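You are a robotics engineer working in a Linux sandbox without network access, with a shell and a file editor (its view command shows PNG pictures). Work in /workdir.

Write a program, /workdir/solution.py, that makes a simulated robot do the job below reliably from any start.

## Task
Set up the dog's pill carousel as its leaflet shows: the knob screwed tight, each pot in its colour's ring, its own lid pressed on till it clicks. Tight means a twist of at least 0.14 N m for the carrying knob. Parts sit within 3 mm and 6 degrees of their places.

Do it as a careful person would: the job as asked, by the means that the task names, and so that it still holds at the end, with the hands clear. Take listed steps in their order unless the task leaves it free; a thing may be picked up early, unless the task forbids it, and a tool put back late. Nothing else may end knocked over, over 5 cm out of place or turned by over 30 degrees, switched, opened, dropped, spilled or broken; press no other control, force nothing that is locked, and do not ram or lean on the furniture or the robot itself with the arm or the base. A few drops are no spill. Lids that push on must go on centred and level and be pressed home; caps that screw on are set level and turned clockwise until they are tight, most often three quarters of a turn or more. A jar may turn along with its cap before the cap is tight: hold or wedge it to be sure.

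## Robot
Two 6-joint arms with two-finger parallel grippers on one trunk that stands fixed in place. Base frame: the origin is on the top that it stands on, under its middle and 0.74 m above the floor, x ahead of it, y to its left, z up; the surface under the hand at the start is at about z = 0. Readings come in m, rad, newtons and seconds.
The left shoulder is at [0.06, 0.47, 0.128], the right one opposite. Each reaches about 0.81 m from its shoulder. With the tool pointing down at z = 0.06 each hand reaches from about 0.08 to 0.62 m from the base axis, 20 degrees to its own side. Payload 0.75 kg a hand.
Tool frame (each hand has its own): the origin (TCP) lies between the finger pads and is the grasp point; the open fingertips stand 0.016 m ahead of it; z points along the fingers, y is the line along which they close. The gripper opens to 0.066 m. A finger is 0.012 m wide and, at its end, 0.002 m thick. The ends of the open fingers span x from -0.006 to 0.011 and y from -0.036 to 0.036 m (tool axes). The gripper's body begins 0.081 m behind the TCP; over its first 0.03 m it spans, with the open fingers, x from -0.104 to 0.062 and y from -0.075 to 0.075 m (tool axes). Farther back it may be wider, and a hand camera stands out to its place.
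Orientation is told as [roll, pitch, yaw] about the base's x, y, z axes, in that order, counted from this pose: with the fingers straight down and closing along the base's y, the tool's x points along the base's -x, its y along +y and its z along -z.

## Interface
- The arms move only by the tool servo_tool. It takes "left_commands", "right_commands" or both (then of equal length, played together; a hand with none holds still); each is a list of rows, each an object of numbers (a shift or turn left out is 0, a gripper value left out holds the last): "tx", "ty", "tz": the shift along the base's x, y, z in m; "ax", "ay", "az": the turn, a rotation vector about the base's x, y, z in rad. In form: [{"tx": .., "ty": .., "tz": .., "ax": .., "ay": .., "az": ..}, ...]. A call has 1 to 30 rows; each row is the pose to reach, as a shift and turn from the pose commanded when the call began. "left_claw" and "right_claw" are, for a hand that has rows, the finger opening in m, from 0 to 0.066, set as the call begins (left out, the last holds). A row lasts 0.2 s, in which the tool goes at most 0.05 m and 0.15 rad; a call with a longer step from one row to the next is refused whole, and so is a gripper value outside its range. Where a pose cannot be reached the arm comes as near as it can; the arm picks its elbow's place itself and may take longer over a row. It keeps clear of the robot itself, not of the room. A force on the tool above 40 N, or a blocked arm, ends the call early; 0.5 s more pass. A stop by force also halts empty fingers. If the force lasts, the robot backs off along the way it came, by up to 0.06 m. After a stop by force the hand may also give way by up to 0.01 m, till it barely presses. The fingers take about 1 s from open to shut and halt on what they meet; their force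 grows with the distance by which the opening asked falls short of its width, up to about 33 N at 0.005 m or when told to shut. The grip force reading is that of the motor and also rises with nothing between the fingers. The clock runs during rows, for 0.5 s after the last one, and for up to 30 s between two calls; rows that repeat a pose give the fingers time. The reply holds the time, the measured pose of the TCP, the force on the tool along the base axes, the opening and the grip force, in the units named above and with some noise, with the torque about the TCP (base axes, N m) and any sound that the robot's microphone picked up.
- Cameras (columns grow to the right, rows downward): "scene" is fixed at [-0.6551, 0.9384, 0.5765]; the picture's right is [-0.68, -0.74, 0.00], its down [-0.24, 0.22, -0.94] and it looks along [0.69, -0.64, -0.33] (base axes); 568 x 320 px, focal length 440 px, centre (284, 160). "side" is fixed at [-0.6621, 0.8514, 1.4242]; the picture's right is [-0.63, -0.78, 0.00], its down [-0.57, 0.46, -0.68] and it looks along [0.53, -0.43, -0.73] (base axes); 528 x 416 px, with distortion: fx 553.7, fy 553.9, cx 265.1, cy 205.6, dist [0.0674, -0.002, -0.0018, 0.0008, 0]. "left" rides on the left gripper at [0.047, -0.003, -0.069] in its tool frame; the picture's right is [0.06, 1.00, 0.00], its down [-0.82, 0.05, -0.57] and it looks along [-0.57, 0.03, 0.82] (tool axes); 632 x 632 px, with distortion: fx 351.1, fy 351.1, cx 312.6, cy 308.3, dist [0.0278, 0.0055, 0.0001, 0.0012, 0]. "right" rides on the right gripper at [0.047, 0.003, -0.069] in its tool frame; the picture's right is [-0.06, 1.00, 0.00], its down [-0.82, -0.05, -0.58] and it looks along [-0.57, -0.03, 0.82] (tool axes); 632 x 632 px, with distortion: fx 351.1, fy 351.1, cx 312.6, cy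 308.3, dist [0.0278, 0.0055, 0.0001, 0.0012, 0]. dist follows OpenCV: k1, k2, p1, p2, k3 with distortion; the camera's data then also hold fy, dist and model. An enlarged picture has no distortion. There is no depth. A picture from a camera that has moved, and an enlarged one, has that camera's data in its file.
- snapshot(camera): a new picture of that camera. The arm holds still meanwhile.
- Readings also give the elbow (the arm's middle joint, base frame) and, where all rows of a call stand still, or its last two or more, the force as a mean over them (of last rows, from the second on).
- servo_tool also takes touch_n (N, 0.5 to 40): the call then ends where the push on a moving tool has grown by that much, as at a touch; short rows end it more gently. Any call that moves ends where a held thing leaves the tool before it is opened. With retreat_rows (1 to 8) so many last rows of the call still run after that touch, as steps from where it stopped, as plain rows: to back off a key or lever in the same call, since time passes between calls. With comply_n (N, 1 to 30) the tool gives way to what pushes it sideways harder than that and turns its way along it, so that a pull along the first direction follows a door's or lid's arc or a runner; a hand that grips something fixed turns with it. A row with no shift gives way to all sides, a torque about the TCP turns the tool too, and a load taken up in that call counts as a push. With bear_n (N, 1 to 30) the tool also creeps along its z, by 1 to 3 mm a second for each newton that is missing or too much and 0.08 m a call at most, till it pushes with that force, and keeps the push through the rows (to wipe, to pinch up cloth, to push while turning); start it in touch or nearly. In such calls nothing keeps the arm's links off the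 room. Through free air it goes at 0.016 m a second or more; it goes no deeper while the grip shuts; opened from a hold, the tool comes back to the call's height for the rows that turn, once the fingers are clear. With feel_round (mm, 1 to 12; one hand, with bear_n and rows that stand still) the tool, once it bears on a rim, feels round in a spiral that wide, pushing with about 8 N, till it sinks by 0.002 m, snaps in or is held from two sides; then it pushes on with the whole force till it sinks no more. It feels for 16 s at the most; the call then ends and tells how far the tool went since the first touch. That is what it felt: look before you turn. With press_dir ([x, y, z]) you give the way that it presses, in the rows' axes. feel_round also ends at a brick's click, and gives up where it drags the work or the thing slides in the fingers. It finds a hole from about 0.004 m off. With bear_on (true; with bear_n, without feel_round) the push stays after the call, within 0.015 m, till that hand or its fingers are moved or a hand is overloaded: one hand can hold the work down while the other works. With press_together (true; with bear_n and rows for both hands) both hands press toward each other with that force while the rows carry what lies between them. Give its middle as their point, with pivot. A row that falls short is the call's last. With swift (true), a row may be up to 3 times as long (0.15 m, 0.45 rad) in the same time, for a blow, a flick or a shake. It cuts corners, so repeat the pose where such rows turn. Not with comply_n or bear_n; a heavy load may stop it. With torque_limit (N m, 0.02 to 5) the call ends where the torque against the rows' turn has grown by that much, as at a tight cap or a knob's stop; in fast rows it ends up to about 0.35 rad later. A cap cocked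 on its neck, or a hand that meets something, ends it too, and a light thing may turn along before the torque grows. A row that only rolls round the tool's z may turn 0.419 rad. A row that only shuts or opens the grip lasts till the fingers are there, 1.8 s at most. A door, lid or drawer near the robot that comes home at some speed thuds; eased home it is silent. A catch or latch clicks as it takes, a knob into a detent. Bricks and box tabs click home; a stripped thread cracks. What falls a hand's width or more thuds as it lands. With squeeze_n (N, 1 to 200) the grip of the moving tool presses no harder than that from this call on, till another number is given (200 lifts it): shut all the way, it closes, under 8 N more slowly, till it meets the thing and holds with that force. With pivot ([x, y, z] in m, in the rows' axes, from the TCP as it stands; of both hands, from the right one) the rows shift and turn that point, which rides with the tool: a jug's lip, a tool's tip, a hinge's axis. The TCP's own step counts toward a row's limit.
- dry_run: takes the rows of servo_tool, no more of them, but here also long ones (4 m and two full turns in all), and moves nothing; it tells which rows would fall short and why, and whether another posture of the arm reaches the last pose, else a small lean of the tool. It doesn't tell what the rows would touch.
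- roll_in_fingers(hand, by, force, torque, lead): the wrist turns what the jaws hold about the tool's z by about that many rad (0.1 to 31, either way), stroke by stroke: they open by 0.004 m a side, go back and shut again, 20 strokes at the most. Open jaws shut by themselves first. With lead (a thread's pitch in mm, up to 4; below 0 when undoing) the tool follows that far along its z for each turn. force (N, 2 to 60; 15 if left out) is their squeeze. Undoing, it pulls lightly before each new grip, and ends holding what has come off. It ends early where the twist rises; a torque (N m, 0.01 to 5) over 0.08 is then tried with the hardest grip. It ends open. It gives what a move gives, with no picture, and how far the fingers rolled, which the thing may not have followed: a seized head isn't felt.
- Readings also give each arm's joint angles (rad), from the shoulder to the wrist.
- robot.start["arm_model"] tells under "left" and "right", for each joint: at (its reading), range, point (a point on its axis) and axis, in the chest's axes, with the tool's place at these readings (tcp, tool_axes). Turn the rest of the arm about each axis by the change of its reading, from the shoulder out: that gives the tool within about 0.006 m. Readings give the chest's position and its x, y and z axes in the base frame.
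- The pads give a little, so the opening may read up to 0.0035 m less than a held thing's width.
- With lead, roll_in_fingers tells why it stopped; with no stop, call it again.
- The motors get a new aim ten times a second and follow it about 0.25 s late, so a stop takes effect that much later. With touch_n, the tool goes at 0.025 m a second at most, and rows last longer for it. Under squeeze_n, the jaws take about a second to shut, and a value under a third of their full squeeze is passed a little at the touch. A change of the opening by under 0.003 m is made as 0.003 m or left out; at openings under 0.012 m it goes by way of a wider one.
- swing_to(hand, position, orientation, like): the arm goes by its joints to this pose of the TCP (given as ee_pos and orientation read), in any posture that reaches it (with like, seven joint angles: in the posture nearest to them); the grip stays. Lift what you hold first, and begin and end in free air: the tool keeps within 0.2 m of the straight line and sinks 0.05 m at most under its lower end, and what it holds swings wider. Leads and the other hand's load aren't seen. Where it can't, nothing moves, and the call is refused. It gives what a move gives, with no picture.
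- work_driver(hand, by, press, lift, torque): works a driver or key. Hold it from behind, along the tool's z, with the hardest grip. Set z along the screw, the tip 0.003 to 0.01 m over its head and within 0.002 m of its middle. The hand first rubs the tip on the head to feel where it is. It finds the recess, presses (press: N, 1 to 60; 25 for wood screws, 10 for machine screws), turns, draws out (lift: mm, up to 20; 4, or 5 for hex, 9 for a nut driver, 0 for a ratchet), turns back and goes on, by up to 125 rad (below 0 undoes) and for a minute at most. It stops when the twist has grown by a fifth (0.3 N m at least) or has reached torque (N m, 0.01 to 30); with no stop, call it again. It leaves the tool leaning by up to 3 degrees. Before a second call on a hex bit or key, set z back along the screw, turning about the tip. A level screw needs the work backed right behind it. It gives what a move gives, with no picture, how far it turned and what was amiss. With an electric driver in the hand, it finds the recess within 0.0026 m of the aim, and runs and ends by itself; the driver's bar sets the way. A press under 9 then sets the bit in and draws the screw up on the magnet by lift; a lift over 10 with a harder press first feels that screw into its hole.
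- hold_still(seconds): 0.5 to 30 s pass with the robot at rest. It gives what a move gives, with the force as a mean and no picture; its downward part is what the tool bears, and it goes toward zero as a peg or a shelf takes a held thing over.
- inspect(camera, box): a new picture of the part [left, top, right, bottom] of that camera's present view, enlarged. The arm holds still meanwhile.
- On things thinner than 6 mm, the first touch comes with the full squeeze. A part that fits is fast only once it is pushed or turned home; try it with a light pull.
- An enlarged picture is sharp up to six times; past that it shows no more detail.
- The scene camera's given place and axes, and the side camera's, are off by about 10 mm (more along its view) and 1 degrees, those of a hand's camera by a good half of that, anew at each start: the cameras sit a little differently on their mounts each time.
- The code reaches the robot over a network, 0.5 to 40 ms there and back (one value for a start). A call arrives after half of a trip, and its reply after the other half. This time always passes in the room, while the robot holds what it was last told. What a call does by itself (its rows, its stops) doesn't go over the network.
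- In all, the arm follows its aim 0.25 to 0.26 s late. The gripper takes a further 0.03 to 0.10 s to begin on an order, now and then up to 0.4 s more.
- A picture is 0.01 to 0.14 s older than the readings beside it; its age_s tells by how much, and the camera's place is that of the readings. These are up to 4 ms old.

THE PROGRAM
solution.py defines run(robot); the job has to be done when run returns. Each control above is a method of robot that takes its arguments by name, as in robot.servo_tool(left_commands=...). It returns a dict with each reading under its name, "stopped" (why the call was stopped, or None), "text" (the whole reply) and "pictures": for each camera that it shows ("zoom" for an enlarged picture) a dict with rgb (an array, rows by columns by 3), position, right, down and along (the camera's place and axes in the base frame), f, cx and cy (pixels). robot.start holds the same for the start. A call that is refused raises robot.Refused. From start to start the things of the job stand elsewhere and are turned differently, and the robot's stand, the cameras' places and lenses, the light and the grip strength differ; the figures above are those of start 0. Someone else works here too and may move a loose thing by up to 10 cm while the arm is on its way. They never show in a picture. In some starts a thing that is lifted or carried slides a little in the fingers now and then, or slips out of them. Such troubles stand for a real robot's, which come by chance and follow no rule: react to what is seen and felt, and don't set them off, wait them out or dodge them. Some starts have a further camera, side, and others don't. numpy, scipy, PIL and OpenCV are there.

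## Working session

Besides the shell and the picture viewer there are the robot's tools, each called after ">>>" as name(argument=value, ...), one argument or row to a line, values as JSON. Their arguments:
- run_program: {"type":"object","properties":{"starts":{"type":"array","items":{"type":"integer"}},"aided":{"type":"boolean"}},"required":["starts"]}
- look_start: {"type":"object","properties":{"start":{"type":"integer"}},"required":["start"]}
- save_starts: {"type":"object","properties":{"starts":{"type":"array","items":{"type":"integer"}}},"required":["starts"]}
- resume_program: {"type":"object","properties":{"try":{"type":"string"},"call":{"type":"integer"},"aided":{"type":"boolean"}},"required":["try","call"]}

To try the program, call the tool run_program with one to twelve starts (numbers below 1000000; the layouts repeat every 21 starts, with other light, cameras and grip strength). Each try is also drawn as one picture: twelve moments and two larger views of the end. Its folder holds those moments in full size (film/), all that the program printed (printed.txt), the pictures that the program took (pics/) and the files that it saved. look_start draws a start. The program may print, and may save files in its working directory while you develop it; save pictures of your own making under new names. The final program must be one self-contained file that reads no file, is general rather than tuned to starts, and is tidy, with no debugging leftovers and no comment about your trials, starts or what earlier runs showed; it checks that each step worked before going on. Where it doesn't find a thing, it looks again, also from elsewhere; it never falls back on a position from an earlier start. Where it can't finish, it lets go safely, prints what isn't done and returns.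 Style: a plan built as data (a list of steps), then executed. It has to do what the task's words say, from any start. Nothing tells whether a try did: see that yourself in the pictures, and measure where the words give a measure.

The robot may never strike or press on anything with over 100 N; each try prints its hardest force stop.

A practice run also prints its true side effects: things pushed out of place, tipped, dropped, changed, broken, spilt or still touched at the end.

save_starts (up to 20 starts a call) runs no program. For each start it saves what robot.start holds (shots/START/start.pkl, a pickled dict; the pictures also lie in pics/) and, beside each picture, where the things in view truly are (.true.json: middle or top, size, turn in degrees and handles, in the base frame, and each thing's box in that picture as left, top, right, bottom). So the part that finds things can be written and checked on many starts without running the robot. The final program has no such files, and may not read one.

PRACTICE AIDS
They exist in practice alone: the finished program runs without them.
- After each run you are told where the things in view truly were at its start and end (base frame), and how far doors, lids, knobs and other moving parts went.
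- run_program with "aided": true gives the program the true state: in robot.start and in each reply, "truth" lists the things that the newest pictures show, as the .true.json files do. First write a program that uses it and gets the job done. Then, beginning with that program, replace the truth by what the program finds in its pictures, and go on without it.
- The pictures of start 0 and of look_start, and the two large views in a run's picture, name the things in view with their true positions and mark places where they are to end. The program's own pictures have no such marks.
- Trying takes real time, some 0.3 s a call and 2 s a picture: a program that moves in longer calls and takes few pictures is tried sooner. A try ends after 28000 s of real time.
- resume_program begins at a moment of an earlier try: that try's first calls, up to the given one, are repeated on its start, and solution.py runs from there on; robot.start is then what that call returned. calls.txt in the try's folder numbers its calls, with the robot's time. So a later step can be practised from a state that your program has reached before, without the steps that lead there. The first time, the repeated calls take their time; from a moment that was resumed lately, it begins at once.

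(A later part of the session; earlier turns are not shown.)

>>> run_program(
  starts=[24,39,41,23,34,37,30,31],
)

```text
start 24: the program ran to its end; ended at 1327 s after 825 calls; force stops 1, the hardest at 40 N; side effects: none; picture: runs/029_start24/film.png
truly, at the start (base frame, m): pill carousel base middle [0.328, -0.071, 0.016], turned -88.0 degrees; day pot middle [0.125, 0.041, 0.017], turned 62.0 degrees; day pot middle [0.495, 0.204, 0.017], turned 25.0 degrees; day pot middle [0.354, 0.329, 0.017], turned -11.0 degrees; day pot middle [0.398, 0.212, 0.017], turned -47.0 degrees; day pot middle [0.224, 0.247, 0.017], turned 96.0 degrees; day pot middle [0.34, 0.124, 0.017], turned -87.0 degrees; day pot middle [0.423, 0.099, 0.017], turned -19.0 degrees; day lid middle [0.278, -0.304, 0.006], turned -177.0 degrees; day lid middle [0.488, -0.096, 0.006], turned 76.0 degrees; day lid middle [0.484, -0.32, 0.006], turned 155.0 degrees; day lid middle [0.464, -0.428, 0.006], turned 33.0 degrees; day lid middle [0.082, -0.286, 0.006], turned 142.0 degrees; day lid middle [0.136, -0.141, 0.006], turned -112.0 degrees; day lid middle [0.405, -0.283, 0.006], turned -51.0 degrees; carrying knob middle [0.216, -0.526, 0.017], turned 129.0 degrees
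truly, at the end (base frame, m): pill carousel base middle [0.321, -0.098, 0.016], turned -96.0 degrees; day pot middle [0.382, -0.104, 0.037], turned 145.0 degrees; day pot middle [0.354, -0.149, 0.037], turned 1.0 degrees; day pot middle [0.302, -0.156, 0.037], turned -88.0 degrees; day pot middle [0.264, -0.119, 0.037], turned -162.0 degrees; day pot middle [0.27, -0.067, 0.037], turned 99.0 degrees; day pot middle [0.314, -0.038, 0.037], turned -141.0 degrees; day pot middle [0.364, -0.054, 0.037], turned 63.0 degrees; day lid middle [0.382, -0.104, 0.051], turned -65.0 degrees; day lid middle [0.354, -0.149, 0.051], turned 100.0 degrees; day lid middle [0.302, -0.156, 0.051], turned -141.0 degrees; day lid middle [0.264, -0.119, 0.051], turned 16.0 degrees; day lid middle [0.27, -0.067, 0.051], turned 44.0 degrees; day lid middle [0.314, -0.038, 0.051], turned 49.0 degrees; day lid middle [0.364, -0.054, 0.051], turned 161.0 degrees; carrying knob middle [0.321, -0.098, 0.06], turned 173.0 degrees
press the pink lid on: the right arm was stopped: stopped in row 2 (right hand): the force on the tool passed its limit at 40 N (the readings are from after the stop); the commanded pose is now the measured one
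press the pink lid on: the base is not where it was
The pill carousel is set up.

start 39: the program ran to its end; ended at 1300 s after 842 calls; force stops 1, the hardest at 40 N; side effects: none; picture: runs/029_start39/film.png
truly, at the start (base frame, m): pill carousel base middle [0.443, -0.054, 0.016], turned 91.0 degrees; day pot middle [0.249, 0.136, 0.017], turned -116.0 degrees; day pot middle [0.2, -0.087, 0.017], turned 15.0 degrees; day pot middle [0.129, 0.019, 0.017], turned 69.0 degrees; day pot middle [0.354, 0.241, 0.017], turned 22.0 degrees; day pot middle [0.493, 0.154, 0.017], turned 161.0 degrees; day pot middle [0.212, 0.23, 0.017], turned 172.0 degrees; day pot middle [0.431, 0.101, 0.017], turned 168.0 degrees; day lid middle [0.146, -0.217, 0.006], turned -166.0 degrees; day lid middle [0.369, -0.355, 0.006], turned 140.0 degrees; day lid middle [0.451, -0.414, 0.006], turned 90.0 degrees; day lid middle [0.276, -0.033, 0.006], turned -66.0 degrees; day lid middle [0.497, -0.319, 0.006], turned -6.0 degrees; day lid middle [0.269, -0.286, 0.006], turned 83.0 degrees; day lid middle [0.262, -0.415, 0.006], turned -31.0 degrees; carrying knob middle [0.496, -0.235, 0.017], turned 149.0 degrees
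truly, at the end (base frame, m): pill carousel base middle [0.418, -0.101, 0.016], turned 92.0 degrees; day pot middle [0.357, -0.104, 0.037], turned 177.0 degrees; day pot middle [0.378, -0.055, 0.037], turned -82.0 degrees; day pot middle [0.429, -0.041, 0.037], turned -130.0 degrees; day pot middle [0.472, -0.073, 0.037], turned 98.0 degrees; day pot middle [0.474, -0.125, 0.037], turned -168.0 degrees; day pot middle [0.433, -0.161, 0.037], turned 164.0 degrees; day pot middle [0.382, -0.15, 0.037], turned 122.0 degrees; day lid middle [0.357, -0.104, 0.051], turned 148.0 degrees; day lid middle [0.378, -0.055, 0.051], turned 52.0 degrees; day lid middle [0.429, -0.041, 0.051], turned -38.0 degrees; day lid middle [0.472, -0.073, 0.051], turned 14.0 degrees; day lid middle [0.474, -0.125, 0.051], turned 125.0 degrees; day lid middle [0.433, -0.161, 0.051], turned 126.0 degrees; day lid middle [0.382, -0.15, 0.051], turned -28.0 degrees; carrying knob middle [0.418, -0.101, 0.06], turned 148.0 degrees
press the blue lid on: the right arm was stopped: stopped in row 3 (right hand): the force on the tool passed its limit at 40 N (the readings are from after the stop); the commanded pose is now the measured one
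The pill carousel is set up.

start 41: the program ran to its end; ended at 1382 s after 849 calls; force stops 0; side effects: none; picture: runs/029_start41/film.png
truly, at the start (base frame, m): pill carousel base middle [0.43, -0.061, 0.016], turned -78.0 degrees; day pot middle [0.31, 0.183, 0.017], turned -85.0 degrees; day pot middle [0.268, 0.369, 0.017], turned -38.0 degrees; day pot middle [0.184, 0.175, 0.017], turned -36.0 degrees; day pot middle [0.468, 0.217, 0.017], turned 9.0 degrees; day pot middle [0.247, 0.085, 0.017], turned 81.0 degrees; day pot middle [0.401, 0.257, 0.017], turned 119.0 degrees; day pot middle [0.516, 0.122, 0.017], turned -54.0 degrees; day lid middle [0.318, -0.332, 0.006], turned -144.0 degrees; day lid middle [0.382, -0.248, 0.006], turned 80.0 degrees; day lid middle [0.166, -0.315, 0.006], turned 18.0 degrees; day lid middle [0.206, -0.444, 0.006], turned 180.0 degrees; day lid middle [0.246, -0.137, 0.006], turned -3.0 degrees; day lid middle [0.303, -0.251, 0.006], turned -121.0 degrees; day lid middle [0.475, -0.234, 0.006], turned -84.0 degrees; carrying knob middle [0.354, -0.494, 0.017], turned -40.0 degrees
truly, at the end (base frame, m): pill carousel base middle [0.427, -0.063, 0.016], turned -81.0 degrees; day pot middle [0.487, -0.054, 0.037], turned 8.0 degrees; day pot middle [0.473, -0.104, 0.037], turned -51.0 degrees; day pot middle [0.423, -0.125, 0.037], turned -35.0 degrees; day pot middle [0.377, -0.098, 0.037], turned -101.0 degrees; day pot middle [0.368, -0.046, 0.037], turned -8.0 degrees; day pot middle [0.405, -0.007, 0.037], turned 99.0 degrees; day pot middle [0.457, -0.011, 0.037], turned -39.0 degrees; day lid middle [0.487, -0.054, 0.051], turned 38.0 degrees; day lid middle [0.473,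 -0.104, 0.051], turned 161.0 degrees; day lid middle [0.423, -0.125, 0.051], turned 168.0 degrees; day lid middle [0.377, -0.098, 0.051], turned 170.0 degrees; day lid middle [0.368, -0.046, 0.051], turned -102.0 degrees; day lid middle [0.405, -0.007, 0.051], turned 99.0 degrees; day lid middle [0.519, 0.019, 0.016], turned 148.0 degrees; carrying knob middle [0.427, -0.063, 0.06], turned -85.0 degrees
press the pink lid on: the pink lid is not home
press the pink lid on: the pink lid is not in its place
press the pink lid on: there is no good grip on the pink lid
press the pink lid on: the hand does not get to the pink lid
press the pink lid on: the hand does not get to the pink lid
Not done: press the pink lid on; check the pink pot and lid

start 23: the program ran to its end; ended at 1107 s after 704 calls; force stops 0; side effects: none; picture: runs/029_start23/film.png
truly, at the start (base frame, m): pill carousel base middle [0.318, -0.156, 0.016], turned 89.0 degrees; day pot middle [0.401, 0.061, 0.017], turned -178.0 degrees; day pot middle [0.243, 0.018, 0.017], turned 36.0 degrees; day pot middle [0.397, 0.125, 0.017], turned 102.0 degrees; day pot middle [0.332, 0.013, 0.017], turned -122.0 degrees; day pot middle [0.374, -0.326, 0.017], turned -153.0 degrees; day pot middle [0.166, 0.108, 0.017], turned 87.0 degrees; day pot middle [0.074, -0.109, 0.017], turned -78.0 degrees; day lid middle [0.273, -0.422, 0.006], turned 23.0 degrees; day lid middle [0.444, -0.497, 0.006], turned 46.0 degrees; day lid middle [0.493, -0.125, 0.006], turned -162.0 degrees; day lid middle [0.439, -0.394, 0.006], turned -99.0 degrees; day lid middle [0.319, -0.548, 0.006], turned -25.0 degrees; day lid middle [0.051, -0.221, 0.006], turned 114.0 degrees; day lid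 middle [0.354, -0.393, 0.006], turned -5.0 degrees; carrying knob middle [0.203, -0.437, 0.017], turned -95.0 degrees
truly, at the end (base frame, m): pill carousel base middle [0.302, -0.164, 0.016], turned 50.0 degrees; day pot middle [0.256, -0.126, 0.037], turned 45.0 degrees; day pot middle [0.304, -0.103, 0.037], turned -104.0 degrees; day pot middle [0.351, -0.127, 0.037], turned -146.0 degrees; day pot middle [0.362, -0.179, 0.037], turned -33.0 degrees; day pot middle [0.327, -0.22, 0.037], turned -73.0 degrees; day pot middle [0.275, -0.219, 0.037], turned 58.0 degrees; day pot middle [0.242, -0.177, 0.037], turned -137.0 degrees; day lid middle [0.256, -0.126, 0.051], turned -6.0 degrees; day lid middle [0.304, -0.103, 0.051], turned -64.0 degrees; day lid middle [0.351, -0.127, 0.051], turned -32.0 degrees; day lid middle [0.362, -0.179, 0.051], turned 31.0 degrees; day lid middle [0.327, -0.22, 0.051], turned 85.0 degrees; day lid middle [0.275, -0.219, 0.051], turned 64.0 degrees; day lid middle [0.242, -0.177, 0.051], turned -35.0 degrees; carrying knob middle [0.302, -0.164, 0.06], turned -95.0 degrees
The pill carousel is set up.

start 34: the program ran to its end; ended at 1379 s after 854 calls; force stops 0; side effects: none; picture: runs/029_start34/film.png
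truly, at the start (base frame, m): pill carousel base middle [0.2, -0.12, 0.016], turned -91.0 degrees; day pot middle [0.352, 0.049, 0.017], turned -21.0 degrees; day pot middle [0.326, 0.134, 0.017], turned 154.0 degrees; day pot middle [0.154, 0.112, 0.017], turned -23.0 degrees; day pot middle [0.24, 0.171, 0.017], turned 50.0 degrees; day pot middle [0.21, 0.045, 0.017], turned 82.0 degrees; day pot middle [0.019, 0.153, 0.017], turned -47.0 degrees; day pot middle [0.384, -0.107, 0.017], turned -155.0 degrees; day lid middle [0.385, -0.281, 0.006], turned 114.0 degrees; day lid middle [0.129, -0.584, 0.006], turned -61.0 degrees; day lid middle [0.244, -0.343, 0.006], turned -171.0 degrees; day lid middle [0.305, -0.487, 0.006], turned 66.0 degrees; day lid middle [0.401, -0.405, 0.006], turned 179.0 degrees; day lid middle [0.309, -0.401, 0.006], turned 82.0 degrees; day lid middle [0.163, -0.358, 0.006], turned -88.0 degrees; carrying knob middle [0.214, -0.444, 0.017], turned -114.0 degrees
truly, at the end (base frame, m): pill carousel base middle [0.196, -0.125, 0.016], turned -94.0 degrees; day pot middle [0.257, -0.13, 0.037], turned 66.0 degrees; day pot middle [0.231, -0.176, 0.037], turned -160.0 degrees; day pot middle [0.178, -0.183, 0.037], turned -37.0 degrees; day pot middle [0.14, -0.148, 0.037], turned -14.0 degrees; day pot middle [0.143, -0.095, 0.037], turned 8.0 degrees; day pot middle [0.187, -0.064, 0.037], turned -71.0 degrees; day pot middle [0.238, -0.081, 0.037], turned -35.0 degrees; day lid middle [0.257, -0.13, 0.051], turned 108.0 degrees; day lid middle [0.231, -0.176, 0.051], turned -96.0 degrees; day lid middle [0.178, -0.183, 0.051], turned -154.0 degrees; day lid middle [0.14, -0.148, 0.051], turned 62.0 degrees; day lid middle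 [0.143, -0.095, 0.051], turned 123.0 degrees; day lid middle [0.187, -0.064, 0.051], turned -61.0 degrees; day lid middle [0.238, -0.081, 0.051], turned 59.0 degrees; carrying knob middle [0.196, -0.125, 0.06], turned -36.0 degrees
seat the orange pot: the orange pot is not where it was
press the orange lid on: the hand does not get to the orange lid
The pill carousel is set up.

start 37: the program ran to its end; ended at 1220 s after 771 calls; force stops 0; side effects: none; picture: runs/029_start37/film.png
truly, at the start (base frame, m): pill carousel base middle [0.378, -0.073, 0.016], turned 102.0 degrees; day pot middle [0.482, 0.184, 0.017], turned 14.0 degrees; day pot middle [0.236, 0.181, 0.017], turned 73.0 degrees; day pot middle [0.302, 0.113, 0.017], turned -39.0 degrees; day pot middle [0.148, 0.1, 0.017], turned 122.0 degrees; day pot middle [0.382, 0.284, 0.017], turned 25.0 degrees; day pot middle [0.246, 0.308, 0.017], turned 152.0 degrees; day pot middle [0.385, 0.162, 0.017], turned 40.0 degrees; day lid middle [0.475, -0.347, 0.006], turned 73.0 degrees; day lid middle [0.338, -0.304, 0.006], turned -17.0 degrees; day lid middle [0.125, -0.106, 0.006], turned 41.0 degrees; day lid middle [0.493, -0.416, 0.006], turned -162.0 degrees; day lid middle [0.125, -0.192, 0.006], turned -65.0 degrees; day lid middle [0.12, -0.297, 0.006], turned 134.0 degrees; day lid middle [0.366, -0.519, 0.006], turned -119.0 degrees; carrying knob middle [0.198, -0.398, 0.016], turned 94.0 degrees
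truly, at the end (base frame, m): pill carousel base middle [0.375, -0.074, 0.016], turned 104.0 degrees; day pot middle [0.316, -0.089, 0.037], turned -62.0 degrees; day pot middle [0.326, -0.037, 0.037], turned 86.0 degrees; day pot middle [0.374, -0.013, 0.037], turned -46.0 degrees; day pot middle [0.422, -0.036, 0.037], turned 58.0 degrees; day pot middle [0.434, -0.087, 0.037], turned 48.0 degrees; day pot middle [0.403, -0.128, 0.037], turned 137.0 degrees; day pot middle [0.349, -0.13, 0.037], turned -36.0 degrees; day lid middle [0.316, -0.089, 0.051], turned 46.0 degrees; day lid middle [0.326, -0.037, 0.051], turned -104.0 degrees; day lid middle [0.374, -0.013, 0.051], turned -156.0 degrees; day lid middle [0.422, -0.036, 0.051], turned 23.0 degrees; day lid middle [0.434, -0.087, 0.051], turned -1.0 degrees; day lid middle [0.403, -0.128, 0.051], turned -153.0 degrees; day lid middle [0.349, -0.13, 0.051], turned -75.0 degrees; carrying knob middle [0.375, -0.074, 0.06], turned 158.0 degrees
The pill carousel is set up.

start 30: the program ran to its end; ended at 1125 s after 681 calls; force stops 0; side effects: none; picture: runs/029_start30/film.png
truly, at the start (base frame, m): pill carousel base middle [0.363, 0.016, 0.016], turned -5.0 degrees; day pot middle [0.118, 0.216, 0.017], turned -159.0 degrees; day pot middle [0.227, -0.164, 0.017], turned -158.0 degrees; day pot middle [0.116, 0.29, 0.017], turned 122.0 degrees; day pot middle [0.489, 0.203, 0.017], turned -126.0 degrees; day pot middle [0.26, 0.188, 0.017], turned 81.0 degrees; day pot middle [0.329, 0.173, 0.017], turned -111.0 degrees; day pot middle [0.249, 0.421, 0.017], turned -166.0 degrees; day lid middle [0.4, -0.2, 0.006], turned 180.0 degrees; day lid middle [0.385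, -0.358, 0.006], turned -106.0 degrees; day lid middle [0.298, -0.151, 0.006], turned -20.0 degrees; day lid middle [0.172, -0.265, 0.006], turned -60.0 degrees; day lid middle [0.24, -0.228, 0.006], turned -6.0 degrees; day lid middle [0.152, -0.072, 0.006], turned -51.0 degrees; day lid middle [0.321, -0.243, 0.006], turned 86.0 degrees; carrying knob middle [0.452, -0.295, 0.017], turned -80.0 degrees
truly, at the end (base frame, m): pill carousel base middle [0.268, 0.01, 0.016], turned -19.0 degrees; day pot middle [0.287, 0.068, 0.037], turned 177.0 degrees; day pot middle [0.325, 0.031, 0.037], turned 5.0 degrees; day pot middle [0.319, -0.022, 0.037], turned 15.0 degrees; day pot middle [0.274, -0.05, 0.037], turned 35.0 degrees; day pot middle [0.224, -0.033, 0.037], turned 171.0 degrees; day pot middle [0.207, 0.017, 0.037], turned -81.0 degrees; day pot middle [0.235, 0.062, 0.037], turned -154.0 degrees; day lid middle [0.287, 0.068, 0.051], turned -149.0 degrees; day lid middle [0.325, 0.031, 0.051], turned 46.0 degrees; day lid middle [0.319, -0.022, 0.051], turned 51.0 degrees; day lid middle [0.274, -0.05, 0.051], turned -49.0 degrees; day lid middle [0.224, -0.033, 0.051], turned -32.0 degrees; day lid middle [0.207, 0.017, 0.051], turned 60.0 degrees; day lid middle [0.235, 0.062, 0.051], turned -43.0 degrees; carrying knob middle [0.268, 0.01, 0.06], turned -149.0 degrees
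The pill carousel is set up.

start 31: the program ran to its end; ended at 1233 s after 755 calls; force stops 0; side effects: none; picture: runs/029_start31/film.png
truly, at the start (base frame, m): pill carousel base middle [0.221, -0.055, 0.016], turned -104.0 degrees; day pot middle [0.09, 0.261, 0.017], turned 124.0 degrees; day pot middle [0.41, -0.025, 0.017], turned 94.0 degrees; day pot middle [0.437, 0.22, 0.017], turned -78.0 degrees; day pot middle [0.018, 0.126, 0.017], turned -9.0 degrees; day pot middle [0.407, -0.112, 0.017], turned 178.0 degrees; day pot middle [0.182, 0.17, 0.017], turned 103.0 degrees; day pot middle [0.253, 0.251, 0.017], turned -176.0 degrees; day lid middle [0.028, -0.318, 0.006], turned -161.0 degrees; day lid middle [0.312, -0.495, 0.006], turned 180.0 degrees; day lid middle [0.242, -0.273, 0.006], turned 93.0 degrees; day lid middle [0.02, -0.16, 0.006], turned 96.0 degrees; day lid middle [0.363, -0.256, 0.006], turned 145.0 degrees; day lid middle [0.14, -0.252, 0.006], turned -54.0 degrees; day lid middle [0.17, -0.349, 0.006], turned -167.0 degrees; carrying knob middle [0.443, -0.348, 0.017], turned -137.0 degrees
truly, at the end (base frame, m): pill carousel base middle [0.217, -0.063, 0.016], turned -111.0 degrees; day pot middle [0.274, -0.084, 0.037], turned -157.0 degrees; day pot middle [0.236, -0.121, 0.037], turned 24.0 degrees; day pot middle [0.183, -0.114, 0.037], turned -150.0 degrees; day pot middle [0.156, -0.068, 0.037], turned 49.0 degrees; day pot middle [0.176, -0.018, 0.037], turned 66.0 degrees; day pot middle [0.227, -0.003, 0.037], turned 61.0 degrees; day pot middle [0.27, -0.032, 0.037], turned 99.0 degrees; day lid middle [0.274, -0.084, 0.051], turned -116.0 degrees; day lid middle [0.236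, -0.121, 0.051], turned -90.0 degrees; day lid middle [0.183, -0.114, 0.051], turned 72.0 degrees; day lid middle [0.156, -0.068, 0.051], turned 5.0 degrees; day lid middle [0.176, -0.018, 0.051], turned 30.0 degrees; day lid middle [0.227, -0.003, 0.051], turned 115.0 degrees; day lid middle [0.27, -0.032, 0.051], turned -20.0 degrees; carrying knob middle [0.217, -0.063, 0.06], turned 93.0 degrees
screw the knob tight: the right arm was stopped: stopped in row 4 (right hand): the held thing left the tool; the commanded pose is now the measured one
The pill carousel is set up.
```

```bash
cd /workdir && cp -r src src_bak_029 && awk '/STEP press the pink lid/,/END/' runs/029_start41/out.txt | cut -c1-230 | head -120
```

```text
STEP press the pink lid on 685
  ideal left 2.75
the pink lid direct right 3.18 lean 0.24 at [ 0.477 -0.23   0.006] to [ 0.451 -0.007  0.064] q [[0.57, 0.92, 0.99, -0.11, 1.45, -0.45], [0.91, 1.06, 0.58, -0.14, 1.3, -2.56]] t 1079.5
  #689  refit 0.88 114 [-0.1  0.8  1.2  0.8 -0.  -0. ]
  #692  refit 0.74 159 [ 0.3 -0.   0.3  0.5 -0.7 -0. ]
  at grip [-0.4 -0.1  0.3  4.1 -2.   1.2] 0.066
  #698  refit 0.81 113 [-0.  -0.   0.4  0.4 -0.5  0. ]
  #700  held 0.8 0.79 113 [ 0.  -0.   0.1 -1.4 -6.2 -0. ] 0.041
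  #703  held 0.65 0.66 98 [  0.2  -0.    0.2  -1.1 -27.9  -0. ] 0.041
  base 0.62 557 [-0.6 -0.3 -0.1 -2.   6.7 -8.9]
  over [ 1.   0.1 21.8]
  #707  held 0.65 0.63 104 [  0.1  -0.    0.2  -4.4 -16.5   0. ] 0.041
  base 0.61 633 [ 0.4 -0.1  0.1 -3.7 -1.3 -1.7]
  over [-0.3  0.3 12.2]
  enter [2.3 1.3 9.2] [5.8, 6.5, 3.8]
  rest [ 5.   4.4 10. ] [0.8, 0.8, -0.6]
  !! right 1133.6 None stopped in row 4 (right hand): it sank and bears again, or is held from two sides; the commanded pose is now t [ 0.88  1.    0.69 -0.1   1.19 -2.62]
  felt [5.4 3.1 4.1] [2.6, 3.3, 3.4]
  rest [5.7 3.3 4.2] [-1.3, -2.0, 2.7]
  #716  held 0.58 0.84 113 [0.5 0.7 1.3 0.4 2.1 0. ] 0.041
  SLID
  base 0.62 658 [ 0.7 -0.8  0.1 -0.4 -0.5 -3.4]
  over [ 0.3  0.4 12.2]
  enter [0.9 1.2 5.5] [5.5, 6.1, 3.8]
  rest [2.8 3.6 6.3] [-1.1, 0.0, -0.4]
  felt [10.9  6.6 -2.7] [2.0, -0.9, 11.4]
  rest [11.7  7.2 -2.8] [3.3, 1.7, 9.1]
  press 12 [ 0.5  0.1 -0.1] [1.1, -1.2, 8.0] [-0.11, 0.06, -0.06]
  press 16 [ 0.3 -0.4 -2.6] [0.1, -1.2, 11.6] [0.05, -0.19, -0.06]
  press 20 [ 0.7 -0.8 -5.4] [10.7, 9.2, 17.0] [-0.04, -0.04, 0.05]
  before [464.   -1.8  54.7]
  let go [467.9   2.7  49.2] [-2.  -3.4 -0.5  3.8  0.9 -4.8] 0.048
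  lead [-0.006 -0.041 -0.06   0.01   0.06  -0.011]
  lifted [-15.6  -3.2  30.  -15.5  -4.6   5.5]
  #731  base 0.54 638 [-0.2  0.  -0.2  4.8  0.5  9.2]
  askew? 0.35 0.58 [  0.6   1.   -5.7  77.2 176.1  -0.1]
  seat the pink lid 0.35 75 [ 2.1  0.8 -4.3  2.2 17.9 -0. ]
  lead [-0.01   0.024 -0.06  -0.004  0.06   0.008]
  #735  base 0.46 684 [-1.3  1.   0.2 -1.4 -3.2 -8.4]
  press 10 [ -3.3   3.6 -12.1] [4.2, -4.1, 7.4] [0.12, 0.08, -0.07]
  #746  base 0.44 639 [-0.3 -0.1  0.1  0.2 -1.2 -2. ]
  askew? 0.06 0.52 [ -0.4   0.  -13.1  19.3  66.9   0.2]
  seat the pink lid 0.52 31 [ -0.4   0.  -13.1  19.3  66.9   0.2]
TROUBLE press the pink lid on the pink lid is not home 1197.4 
STEP press the pink lid on 746
  #753  found base [ 0.426 -0.06   0.   ] 0.6
  #756  base 0.43 678 [-1.5  0.6  0.   1.7 -3.2 -6.7]
  askew? 0.06 0.26 [ -2.5  -2.7  -5.3  38.8 107.7   0. ]
  seat the pink lid 0.06 96 [ 1.4 -0.3  0.2 10.3 13.1  0. ]
  #759  base 0.5 763 [ 1.5 -0.4  0.2 -0.2 -1.8  5.5]
  askew? 0.26 0.54 [ -1.6   0.5  -7.5 218.4 103.2  -0.2]
  seat the pink lid 0.54 79 [ -1.6   0.5  -7.5 218.4 103.2  -0.2]
  #762  base 0.43 685 [-1.4  0.3 -0.2 -0.5  1.6 -5.8]
  press 10 [-0.5  0.2 -1.6] [4.2, -4.3, 10.1] [0.12, 0.03, 0.01]
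  press 16 [-0.5 -0.1 -2.1] [-3.0, 2.3, 9.6] [0.0, -0.01, -0.03]
  press 22 [-0.9 -0.4 -2.8] [13.3, -15.2, 19.1] [0.14, -0.05, -0.02]
  press 27 [-1.1 -3.3 -7. ] [-0.9, -1.1, 18.6] [0.28, 0.05, 0.05]
  #778  base 0.52 589 [-0.5  0.2  0.3  0.8  2.4 -0.1]
  askew? 0.06 0.31 [-2.3 -1.5 -5.1 57.6  9.5 -0. ]
  seat the pink lid 0.06 93 [ 0.2 -0.2  0.1  4.4  3.6 -0. ]
  #781  base 0.51 776 [ 2.1 -0.6 -0.2 -0.2 -4.3  5.9]
  askew? 0.08 0.41 [ -0.7   1.2  -9.6 205.8 -47.3  -0. ]
  seat the pink lid 0.08 92 [-0.2 -1.3  0.5  7.8 -1.6 -0. ]
TROUBLE press the pink lid on the pink lid is not in its place 1265.5 
STEP press the pink lid on 781
  #786  found base [ 0.426 -0.059  0.   ] 0.51
  #788  found the pink lid [0.51  0.022 0.022] [-0.69 -0.63  0.35] 0.97
  ideal left 2.8
TROUBLE press the pink lid on there is no good grip on the pink lid 1271.8 
STEP press the pink lid on 788
  #792  found base [ 0.426 -0.059  0.   ] 0.55
  #795  found the pink lid [0.513 0.026 0.02 ] [0.45 0.39 0.8 ] 0.95
  ideal left 2.81
the pink lid direct left 6.16 lean 0.48 at [0.513 0.026 0.02 ] to [ 0.45  -0.002  0.064] q [[-0.65, 1.1, 0.66, -0.42, 1.1, 2.68], [-0.91, 0.87, 0.99, 0.13, 0.82, 2.87]] t 1284.2
  #797  refit 0.99 135 [ 2.  -0.5 -1.5 -4.4 -1.4  0. ]
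  #800  refit 0.6 160 [   1.5   -0.4  -10.4  -85.9 -181.7    0. ]
  lead [-0.035  0.015  0.009 -0.005 -0.017  0.007]
  lead [-0.043  0.025  0.012 -0.006 -0.015  0.007]
  lead [-0.051  0.033  0.014 -0.007 -0.013  0.008]
  at grip [ 8.6  1.7 -7.8 -9.2 18.9 -4.3] 0.066
TROUBLE press the pink lid on the hand does not get to the pink lid 1299.2 
STEP press the pink lid on 806
  #813  found base [ 0.426 -0.06   0.001] 0.61
  ideal left 2.8
the pink lid relay left 6.18 lean 0.56 at [0.509 0.021 0.009] to [0.417 0.18  0.019] q [[-0.78, 1.18, 0.48, -0.01, 1.23, 1.71], [-0.56, 1.03, 0.87, -0.29, 1.73, -0.53]] t 1310.3
  #817  refit 1.0 159 [  1.1  -1.2  10.2  87.6 171.4   0. ]
  #822  refit 0.99 148 [  5.4  -1.3   1.3  42.9 -41.5   0. ]
  at grip [ -5.3 -22.9  -0.5  -8.1   2.4   1.7] 0.056
TROUBLE press the pink lid on the hand does not get to the pink lid 1334.7 
STEP check the red pot and lid 828
  #835  found base [ 0.426 -0.06   0.   ] 0.66
  #837  base 0.55 462 [-1.1  0.1  0.3 -0.9 -1.1  2.2]
  seat the red lid 0.88 83 [ 0.7 -0.2  0.8 16.4 -9.3  0. ]
STEP check the orange pot and lid 837
  #839  base 0.53 850 [ 1.1 -0.   0.   4.   0.9 -4.7]
  seat the orange lid 0.95 86 [-0.5  0.7  0.8 -2.2 -0.4 -0. ]
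STEP check the yellow pot and lid 839
  #841  base 0.6 785 [-0.3 -0.2 -0.2  0.  -2.2  1.2]
  seat the yellow lid 0.86 79 [ 0.3  0.3  0.6 -4.9  0.1  0. ]
STEP check the green pot and lid 841
  #843  base 0.62 790 [ 0.1  0.2 -0.1  0.9 -0.3  0.8]
  seat the green lid 0.83 78 [ -1.   -0.2  -0.1 -11.4  20.4   0. ]
STEP check the blue pot and lid 843
  #845  base 0.59 795 [-0.   0.2  0.2 -0.1 -3.2 -7.1]
  seat the blue lid 0.94 81 [  0.3  -0.5   0.4 -14.3   9.8   0. ]
STEP check the purple pot and lid 845
  #848  base 0.69 809 [-0.8  0.2 -0.  -4.7  2.2 -3.1]
  seat the purple lid 0.87 92 [ 0.1  0.6  0.4 -2.8 -4.7  0. ]
STEP take the hands clear 848
END ['press the pink lid on', 'check the pink pot and lid']
```

```bash
cd /workdir && awk '/STEP press the pink lid/,/STEP check the red/' runs/029_start24/out.txt | cut -c1-200 | head -80; echo ======; awk '/STEP press the blue lid/,/STEP press the purple/' runs/029_start39/out.txt | cut -c1-200 | head -70
```

```text
STEP press the pink lid on 706
  ideal right 1.97
the pink lid direct right 1.97 lean 0.0 at [ 0.407 -0.282  0.006] to [ 0.373 -0.031  0.064] q [[0.5, 0.52, 1.67, 0.0, 0.95, -0.03], [0.95, 0.92, 0.81, -0.0, 1.41, -2.41]] t 1130.6
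  lead [ 0.012 -0.001 -0.06   0.002  0.042  0.024]
  #710  refit 0.94 131 [ 0.2  0.5  0.6  0.5  0.4 -0. ]
  lead [ 0.015 -0.014 -0.06  -0.002  0.034  0.028]
  lead [ 0.017 -0.019 -0.06  -0.001  0.032  0.028]
  lead [ 0.017 -0.018 -0.06   0.001  0.036  0.025]
  lead [ 0.016 -0.019 -0.06   0.003  0.033  0.024]
  #715  refit 0.89 165 [-0.   0.1 -0.  -0.1  0.1 -0. ]
  lead [ 0.016 -0.018 -0.06   0.002  0.039  0.023]
  lead [ 0.016 -0.019 -0.06  -0.     0.038  0.027]
  lead [ 0.016 -0.02  -0.06   0.     0.037  0.028]
  lead [ 0.016 -0.02  -0.06   0.001  0.036  0.028]
  lead [ 0.016 -0.021 -0.06   0.002  0.035  0.029]
  lead [ 0.016 -0.021 -0.06   0.003  0.038  0.03 ]
  at grip [ 1.7 -0.1  1.9  1.   3.3 -1.9] 0.066
  #723  refit 0.94 112 [ 1.2 -0.4  0.3  0.7 -0.1  0. ]
  lead [ 0.015 -0.021 -0.06   0.004  0.041  0.029]
  #725  held 0.96 0.96 112 [ 0.  -0.  -0.   3.4 -3.1  0. ] 0.0408
  lead [-0.004  0.06  -0.06   0.019  0.06   0.005]
  #728  held 0.82 0.85 83 [ 0.  -0.1  0.1  0.1 -1.5 -0. ] 0.0408
  base 0.68 617 [ 0.6 -0.8 -0.9 -1.6  4.2 -4.6]
  lead [-0.012  0.06  -0.06   0.018  0.06   0.006]
  lead [-0.02   0.06  -0.06   0.014  0.06   0.007]
  lead [-0.026  0.06  -0.06   0.008  0.06   0.01 ]
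  lead [-0.033  0.06  -0.06   0.002  0.06   0.009]
  lead [-0.039  0.06  -0.06  -0.004  0.06   0.007]
  over [-16.2 -12.1   9.5]
  #734  held 0.77 0.76 71 [-0.1 -0.1  0.3 -2.3  9.1  0. ] 0.0408
  base 0.64 621 [-0.4  0.7  1.6  3.7 -5.7  3.1]
  !! right 1169.1 None stopped in row 2 (right hand): the force on the tool passed its limit at 40 N (the readings are from after the [ 0.96  0.86  0.92 -0.02  1.4  -2.4 ]
TROUBLE press the pink lid on the right arm was stopped: stopped in row 2 (right hand): the force on the tool passed its limit at 40 N (the readings are from after the stop); the c 1169.1 
STEP press the pink lid on 735
  #740  #742  #744  found base [ 0.333 -0.073  0.001] 0.37
  before [ 260.7 -238.8   16.8]
  let go [ 260.8 -238.8   16.9] [-0.1 -0.  -0.1  2.   0.1 -0. ] 0.066
  lifted [ 0.3  0.1  1.1  0.6 -0.  -0.2]
  ideal right 2.14
the pink lid direct right 2.14 lean 0.0 at [ 0.261 -0.239  0.006] to [ 0.376 -0.033  0.064] q [[0.85, 0.29, 2.02, -0.0, 0.83, -0.02], [0.94, 0.92, 0.82, 0.0, 1.4, 2.82]] t 1194.2
  #752  refit 0.86 125 [-0.4 -0.1  0.4  0.4  0.2  0. ]
  #755  refit 0.86 165 [-0.1 -0.6 -0.9  0.5  0.9 -0. ]
  at grip [-0.1 -0.2 -0.3  0.2 -1.6  1.6] 0.066
  #758  refit 0.96 115 [ 0.5 -1.1  1.   0.8  0.1  0. ]
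  #760  held 0.83 0.8 115 [-0.1 -0.   0.2  4.4 13.3  0. ] 0.0408
  #763  held 0.81 0.81 79 [ 0.  -0.1  0.3  0.9 19.2  0. ] 0.0408
  base 0.65 580 [ 0.1 -0.2  0.   1.7 -4.6  3.5]
  over [ 0.2 -0.9 19.5]
  #767  held 0.81 0.82 69 [ 0.7  0.3 -0.5  0.4 51.2 -0. ] 0.0408
  base 0.51 675 [-0.  -0.1  0.1 -1.7 -0.   2.1]
  over [-0.5  1.4 13.9]
  enter [-0.6  0.6  5.7] [0.5, 3.2, 11.2]
  rest [-0.2  0.7  5.6] [-4.8, -6.1, 2.2]
  felt [-2.9 -2.1  0.4] [8.4, 7.7, 7.1]
  rest [-1.4  0.4  0.2] [-0.4, -1.2, 8.9]
  press 12 [-0.1 -0.1 -0. ] [-0.5, -2.5, 8.5] [0.02, 0.05, 0.07]
  press 16 [-0.5 -1.  -0.3] [2.1, 2.4, 13.3] [0.18, 0.04, -0.04]
  !! right 1242.8 snap None [ 0.96  0.85  0.95 -0.03  1.27  2.86]
  press 20 [-0.8 -1.  -1.3] [1.3, -0.7, 17.8] [0.15, -0.01, -0.01]
  before [373.7 -32.7  61.4]
  let go [371.7 -35.4  62.3] [ -5.9   0.5   3.9   7.8 -16.9  17.3] 0.048
  lead [-0.014  0.019 -0.06   0.002  0.06  -0.014]
  lifted [-17.3 -13.2  18.7   2.7   3.3   5.6]
  #783  base 0.48 779 [ 0.2 -0.4  0.2  2.7 -1.6  1.3]
  askew? 0.07 0.74 [  0.5  -5.1   2.3 169.   49.3   0. ]
  seat the pink lid 0.74 102 [  0.5  -5.1   2.3 169.   49.3   0. ]
  lead [-0.024  0.028 -0.06   0.015  0.06  -0.05 ]
  #786  base 0.52 760 [-0.2  0.  -0.1  0.3  8.6  0.6]
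  lead [-0.023  0.048 -0.06   0.022  0.06  -0.052]
  lead [-0.023  0.06  -0.06   0.028  0.06  -0.054]
  lead [-0.023  0.06  -0.06   0.034  0.06  -0.057]
  lead [-0.022  0.06  -0.06   0.039  0.06  -0.053]
  lead [-0.021  0.06  -0.06   0.041  0.06  -0.056]
  lead [-0.02   0.06  -0.06   0.043  0.06  -0.059]
  press 6 [-1.  -1.6  0.1] [-1.0, -0.9, 14.0] [0.1, -0.01, 0.0]
  press 10 [-1.7 -2.   0.3] [-0.7, -1.7, 12.2] [0.02, 0.02, 0.05]
  press 14 [-2.  -2.3  0.3] [1.7, 2.4, 13.1] [0.08, 0.02, 0.03]
  lead [-0.021  0.041 -0.06   0.026  0.06  -0.054]
  #801  base 0.07 786 [ 0.7 -0.7 -0.1 -0.6  0.8 17.1]
  base again 0.14 805 [   3.5   -4.1    0.6   -0.6   -2.5 -302.5]
======
STEP press the blue lid on 690
  ideal right 0.53
the blue lid direct right 0.53 lean 0.0 at [ 0.502 -0.313  0.006] to [ 0.473 -0.118  0.063] q [[0.34, 0.73, 1.32, -0.0, 1.09, 0.51], [0.71, 0.94, 0.79, 0.0, 1.42, -1.62]] t 1106.9
  lead [ 0.016 -0.015 -0.06  -0.001  0.06   0.018]
  #694  refit 0.9 134 [-0.2  0.4  1.  -0.2  0.1  0. ]
  lead [ 0.018 -0.018 -0.06  -0.002  0.06   0.022]
  lead [ 0.021 -0.02  -0.06  -0.003  0.06   0.024]
  lead [ 0.022 -0.022 -0.06  -0.003  0.06   0.024]
  lead [ 0.022 -0.026 -0.06  -0.001  0.06   0.022]
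  #699  refit 0.87 163 [-0.1  0.1  0.3  0.1 -1.6 -0. ]
  lead [ 0.022 -0.026 -0.06  -0.     0.06   0.022]
  lead [ 0.021 -0.026 -0.06   0.001  0.06   0.022]
  lead [ 0.022 -0.026 -0.06   0.001  0.06   0.023]
  lead [ 0.022 -0.026 -0.06   0.001  0.06   0.023]
  lead [ 0.022 -0.026 -0.06   0.001  0.06   0.023]
  lead [ 0.023 -0.026 -0.06   0.001  0.06   0.023]
  at grip [ 0.1 -0.3  2.6 -2.9 -5.1  0.3] 0.066
  #707  refit 0.82 109 [-0.3 -1.5  0.1 -0.2 -0.4  0. ]
  lead [ 0.023 -0.028 -0.06   0.001  0.06   0.021]
  #709  held 0.89 0.9 109 [ 0.1  0.  -0.1  2.8 -4.8  0. ] 0.0412
  lead [ 0.014  0.009 -0.06  -0.001  0.06   0.011]
  #711  held 0.94 0.96 72 [-0.  -0.   0.1 -0.7 -4.1 -0. ] 0.0412
  base 0.58 699 [ 0.2 -0.5  0.2 -1.  -3.5 -3.7]
  lead [ 0.009  0.021 -0.06  -0.002  0.06   0.011]
  lead [ 0.005  0.033 -0.06  -0.004  0.06   0.012]
  lead [ 0.001  0.042 -0.06  -0.006  0.06   0.012]
  lead [-0.003  0.05  -0.06  -0.01   0.06   0.013]
  lead [-0.006  0.055 -0.06  -0.014  0.06   0.014]
  over [-6.7 -1.1  9.5]
  #717  held 0.91 0.95 64 [-0.4 -0.2  0.6 -0.  35.   0. ] 0.0412
  base 0.49 732 [-0.3  0.3  0.4  0.1  0.3 -0.2]
  lead [-0.01   0.06  -0.06  -0.019  0.06   0.012]
  lead [-0.013  0.06  -0.06  -0.021  0.06   0.008]
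  lead [-0.016  0.06  -0.06  -0.022  0.06   0.009]
  lead [-0.019  0.06  -0.06  -0.023  0.06   0.01 ]
  lead [-0.022  0.06  -0.06  -0.024  0.06   0.012]
  over [-2.2  1.4  8.5]
  !! right 1148.6 None stopped in row 3 (right hand): the force on the tool passed its limit at 40 N (the readings are from after the [ 0.69  0.93  0.79  0.02  1.46 -1.63]
TROUBLE press the blue lid on the right arm was stopped: stopped in row 3 (right hand): the force on the tool passed its limit at 40 N (the readings are from after the stop); the c 1148.6 
STEP press the blue lid on 723
  #728  #730  found base [ 0.419 -0.097 -0.001] 0.37
  before [ 477.  -329.5   17.5]
  let go [ 477.4 -329.4   17.5] [-1.1  4.4 -0.  -0.4 -7.  -8.1] 0.066
  lifted [ 3.   2.6  3.3  0.4  8.4 -4.9]
  ideal right 1.2
the blue lid direct right 1.2 lean 0.0 at [ 0.475 -0.331  0.006] to [ 0.474 -0.118  0.064] q [[0.32, 0.64, 1.47, 0.0, 1.03, -0.02], [0.7, 0.94, 0.78, 0.0, 1.42, -1.27]] t 1169.3
  #738  refit 0.98 119 [0.2 0.7 0.7 0.  0.5 0. ]
  #742  refit 0.96 154 [ 0.1 -0.1  0.4  0.3 -0.5  0. ]
  at grip [-0.  -0.2 -0.9 -0.2  1.2  2.9] 0.066
  #745  refit 0.95 110 [-0.3 -0.   0.2  0.6 -0.9 -0. ]
  #747  held 0.96 0.95 109 [  0.1   0.   -0.2   5.1 -14.6   0. ] 0.0409
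  #749  held 0.73 0.75 73 [  0.2   0.   -0.3   1.3 -29.9   0. ] 0.0406
  base 0.6 701 [ 0.6 -0.2  0.6 -3.2 -2.  -1.9]
  over [-0.   1.1 21.8]
  #751  held 0.75 0.74 65 [ 0.1  0.   0.1  0.3 -7.7 -0. ] 0.0406
  base 0.61 636 [ 0.   0.5 -0.6 -1.1 -0.7  1.5]
  over [-0.   0.4 12.3]
  enter [0.7 1.  4.1] [-0.1, 0.5, 1.7]
  rest [0.1 0.5 1.2] [0.0, -0.4, 7.2]
  press 12 [-0.2 -0.4  0. ] [-0.8, -0.7, 8.1] [0.06, -0.1, 0.02]
  press 16 [-0.3 -0.8 -0.1] [4.3, 3.2, 15.6] [0.01, -0.07, 0.07]
  press 20 [ 0.1 -0.6 -0.3] [-2.0, -0.6, 16.4] [-0.04, 0.0, 0.04]
  !! right 1194.5 snap None [ 0.69  0.93  0.81  0.01  1.43 -1.28]
  press 24 [ 0.3 -0.4 -1.4] [4.8, 4.8, 23.1] [-0.07, -0.03, -0.02]
  before [ 473.3 -117.6   63.5]
  let go [ 473.8 -117.2   63.5] [ 0.1  0.5 -0.2 -4.   0.1  0.1] 0.048
  lifted [ 0.3  1.3  4.  -2.   0.2 -0.8]
  #765  base 0.56 767 [ 0.1 -0.4  0.1  0.5 -0.4 -2.8]
  seat the blue lid 0.87 78 [ 0.5 -0.4  0.2  6.5  2.5 -0. ]
STEP press the purple lid on 765
```

```bash
cd /workdir && for r in 24 39 41 23 34 37 30 31; do echo "=== $r: $(grep -c '  lead' runs/029_start$r/out.txt) lead lines"; grep -m1 -B9 '  lead' runs/029_start$r/out.txt | cut -c1-200; done
```

```text
=== 24: 82 lead lines
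  askew? 0.26 0.41 [  2.1   2.2  -8.9 -35.8 -62.6  -0. ]
  seat the knob 0.26 135 [  2.2  -0.4  -1.   -8.6 -33.2   0. ]
STEP seat the red pot 227
  ideal right 0.84
the red pot direct right 0.84 lean 0.0 at [0.125 0.04  0.017] to [ 0.39  -0.08   0.052] q [[1.44, 0.86, 1.04, 0.0, 1.25, 0.05], [0.87, 0.82, 1.04, -0.0, 1.28, -1.97]] t 509.5
  #230  refit 0.8 113 [ 1.9  2.6 -0.4  1.4 -2.1  0. ]
  #233  refit 0.85 162 [0.3 0.  0.1 0.5 0.4 0. ]
  at grip [-0.4 -0.3  0.8  0.7  2.1 -0.5] 0.066
  #236  refit 0.94 98 [ 1.5 -0.2 -0.1  0.8  2.5  0. ]
  lead [-0.    -0.039  0.002  0.002 -0.012  0.013]
=== 39: 108 lead lines
  #420  refit 0.89 120 [ 1.1 -0.4 -0.2 -1.  -2.1 -0. ]
  #422  held 0.96 0.97 120 [  0.1   0.    0.1  -2.3 -12.8   0. ] 0.0347
  #424  held 0.92 0.92 120 [-0.  -0.   0.1 -1.  -4.6  0. ] 0.0347
  down [-0.2 -0.2  0.8  1.5  0.7 -1.7] [0.9, -0.8, 5.4]
  before [140.2  27.3  31.1]
  let go [140.9  27.9  31.1] [-0.3 -0.   0.  -0.  -1.  -1. ] 0.066
  lifted [ 2.9 -0.1  6.  -1.5 18.1 -0.2]
  ideal right 0.83
the blue pot direct right 0.83 lean 0.0 at [0.141 0.032 0.017] to [ 0.472 -0.119  0.052] q [[1.41, 0.84, 1.07, -0.0, 1.23, 0.03], [0.71, 0.94, 0.82, -0.0, 1.38, -1.79]] t 743.0
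  lead [-0.002 -0.008 -0.041 -0.003  0.026  0.005]
=== 41: 17 lead lines
  let go [140.4 -33.1  31.7] [ 1.9  0.3  0.5  0.4  7.  -1.2] 0.066
  lifted [ 3.8  0.2  9.5 -0.2 23.  -0.5]
  ideal right 2.0
the red pot direct right 2.0 lean 0.24 at [ 0.141 -0.031  0.017] to [ 0.482 -0.05   0.053] q [[1.39, 0.81, 1.15, 0.0, 1.43, 0.0], [0.82, 0.99, 0.74, -0.12, 1.2, -2.63]] t 479.2
  #232  refit 0.74 111 [ 1.4 -3.9 -1.1  1.3 -1.1  0. ]
  #235  refit 0.78 147 [-0.3  0.3 -0.7 -0.1 -3.6  0. ]
  at grip [-0.1  0.   0.3 -2.   0.2 -2.9] 0.066
  #239  refit 0.92 92 [ 0.4 -0.2 -0.5  1.   0.9  0. ]
  #241  held 0.96 0.88 92 [-0.  -0.   0.2  1.7 -0.9 -0. ] 0.0338
  lead [ 0.003 -0.037 -0.001 -0.002  0.002  0.028]
=== 23: 7 lead lines
  rest [1.  0.6 0.4] [-0.2, 0.3, 5.5]
  before [ 349.2 -132.3   51.1]
  let go [ 349.1 -132.5   51.2] [ 0.9 -0.2  0.   2.1  2.9 -0.1] 0.05
  lifted [ 0.4  1.4  4.1 -8.4 -7.3  2.9]
  #377  base 0.59 772 [-0.1  0.  -0.   0.8 -0.2 -0.7]
  seat the yellow pot 1.0 57 [-0.3  0.   0.6 -0.5 -2.3 -0. ]
STEP seat the green pot 377
  ideal right 0.85
the green pot direct right 0.85 lean 0.0 at [0.333 0.008 0.017] to [ 0.359 -0.182  0.052] q [[1.05, 1.01, 0.76, 0.0, 1.37, 0.0], [0.76, 0.52, 1.55, 0.01, 1.08, -1.86]] t 694.2
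  lead [ 0.001 -0.011 -0.044 -0.001  0.028  0.009]
=== 34: 78 lead lines
STEP calibrate the arms 0
  #4  #6  #8  #10  #12  #14calib left 0.76 0.06 [ 0.2134 -0.1101] [-1.59 -0.    1.49 -0.04  1.95  0.02]
  #17calib left 0.8 0.2 [ 0.2005 -0.1219] [-1.25  0.31  1.73 -0.35  0.33 -2.63]
  #21calib left 0.88 0.2 [ 0.199  -0.1208] [-1.49  0.53  1.6   0.91  0.4   1.95]
  lead [ 0.002 -0.002 -0.04   0.003  0.016  0.001]
=== 37: 66 lead lines
  #294  held 0.98 0.98 45 [-0.2  0.4  0.4  0.4 -6.3 -0. ] 0.0344
  base 0.76 642 [ 0.4  0.   0.2  0.  -1.4 -0.5]
  over [-1.1 -1.1 16.6]
  enter [ 0.  -0.2  5.8] [4.6, -6.2, 0.8]
  rest [ 0.4 -0.9  5.8] [-1.5, 1.3, 1.5]
  felt [-2.   1.9 -0.6] [-2.7, 4.5, 10.1]
  rest [-1.9  2.  -0.7] [1.2, -2.8, 8.5]
  before [370.8 -11.5  52. ]
  let go [370.4 -10.3  52.7] [-0.1  0.1 -0.1 -2.1 -0.9 -0.1] 0.042
  lead [-0.003 -0.007 -0.06   0.003  0.06   0.012]
=== 30: 55 lead lines
  ideal left 0.83
the orange pot direct right 1.3 lean 0.08 at [ 0.224 -0.164  0.017] to [0.316 0.031 0.052] q [[1.08, 0.42, 1.78, 0.0, 1.02, 0.03], [1.11, 0.97, 0.76, -0.03, 1.33, -2.75]] t 265.0
  #262  refit 0.96 114 [ 1.  -0.3 -0.1  1.9 -0.1 -0. ]
  #265  refit 0.95 158 [ 0.   0.1 -0.3  0.6  0.7  0. ]
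  at grip [-0.5  0.   0.6  0.9 -2.4 -2. ] 0.066
  #268  refit 0.98 101 [ 0.1  0.  -0.1  0.1 -1.3 -0. ]
  #270  held 0.96 0.94 101 [  0.   -0.1   0.2   2.7 -10.8  -0. ] 0.0346
  #273  held 0.85 0.87 54 [  0.3  -0.   -0.1  -0.9 -10.4  -0. ] 0.0346
  base 0.6 585 [-0.  -1.6 -0.1  1.1  2.8  3.1]
  lead [ 0.    -0.042  0.012 -0.003 -0.013  0.005]
=== 31: 22 lead lines
  #243  held 0.85 0.84 116 [-0.  -0.   0.   0.1  2.6 -0. ] 0.0346
  #245  held 0.93 0.95 116 [ 0.   0.1 -0.  -3.9 -2.4  0. ] 0.0346
  down [-0.4  0.2 -0.1  2.9 -6.8 -0.1] [-0.3, -0.2, 11.2]
  before [110.7 117.1  31.5]
  let go [110.7 117.   31.5] [-0.1 -0.  -0.   0.1 -2.   0. ] 0.066
  lifted [ 3.7  0.3  4.1 -1.8  9.1 -0.6]
  ideal right 0.81
the red pot direct right 1.69 lean 0.16 at [0.111 0.118 0.017] to [ 0.27  -0.089  0.053] q [[1.49, 1.04, 0.7, -0.01, 1.24, 0.09], [0.99, 0.57, 1.46, 0.18, 1.12, -1.68]] t 528.5
  #255  refit 0.8 142 [-1.7 -3.1  0.5  0.7 -1.1 -0. ]
  lead [ 0.002 -0.04  -0.     0.002 -0.008  0.015]
```

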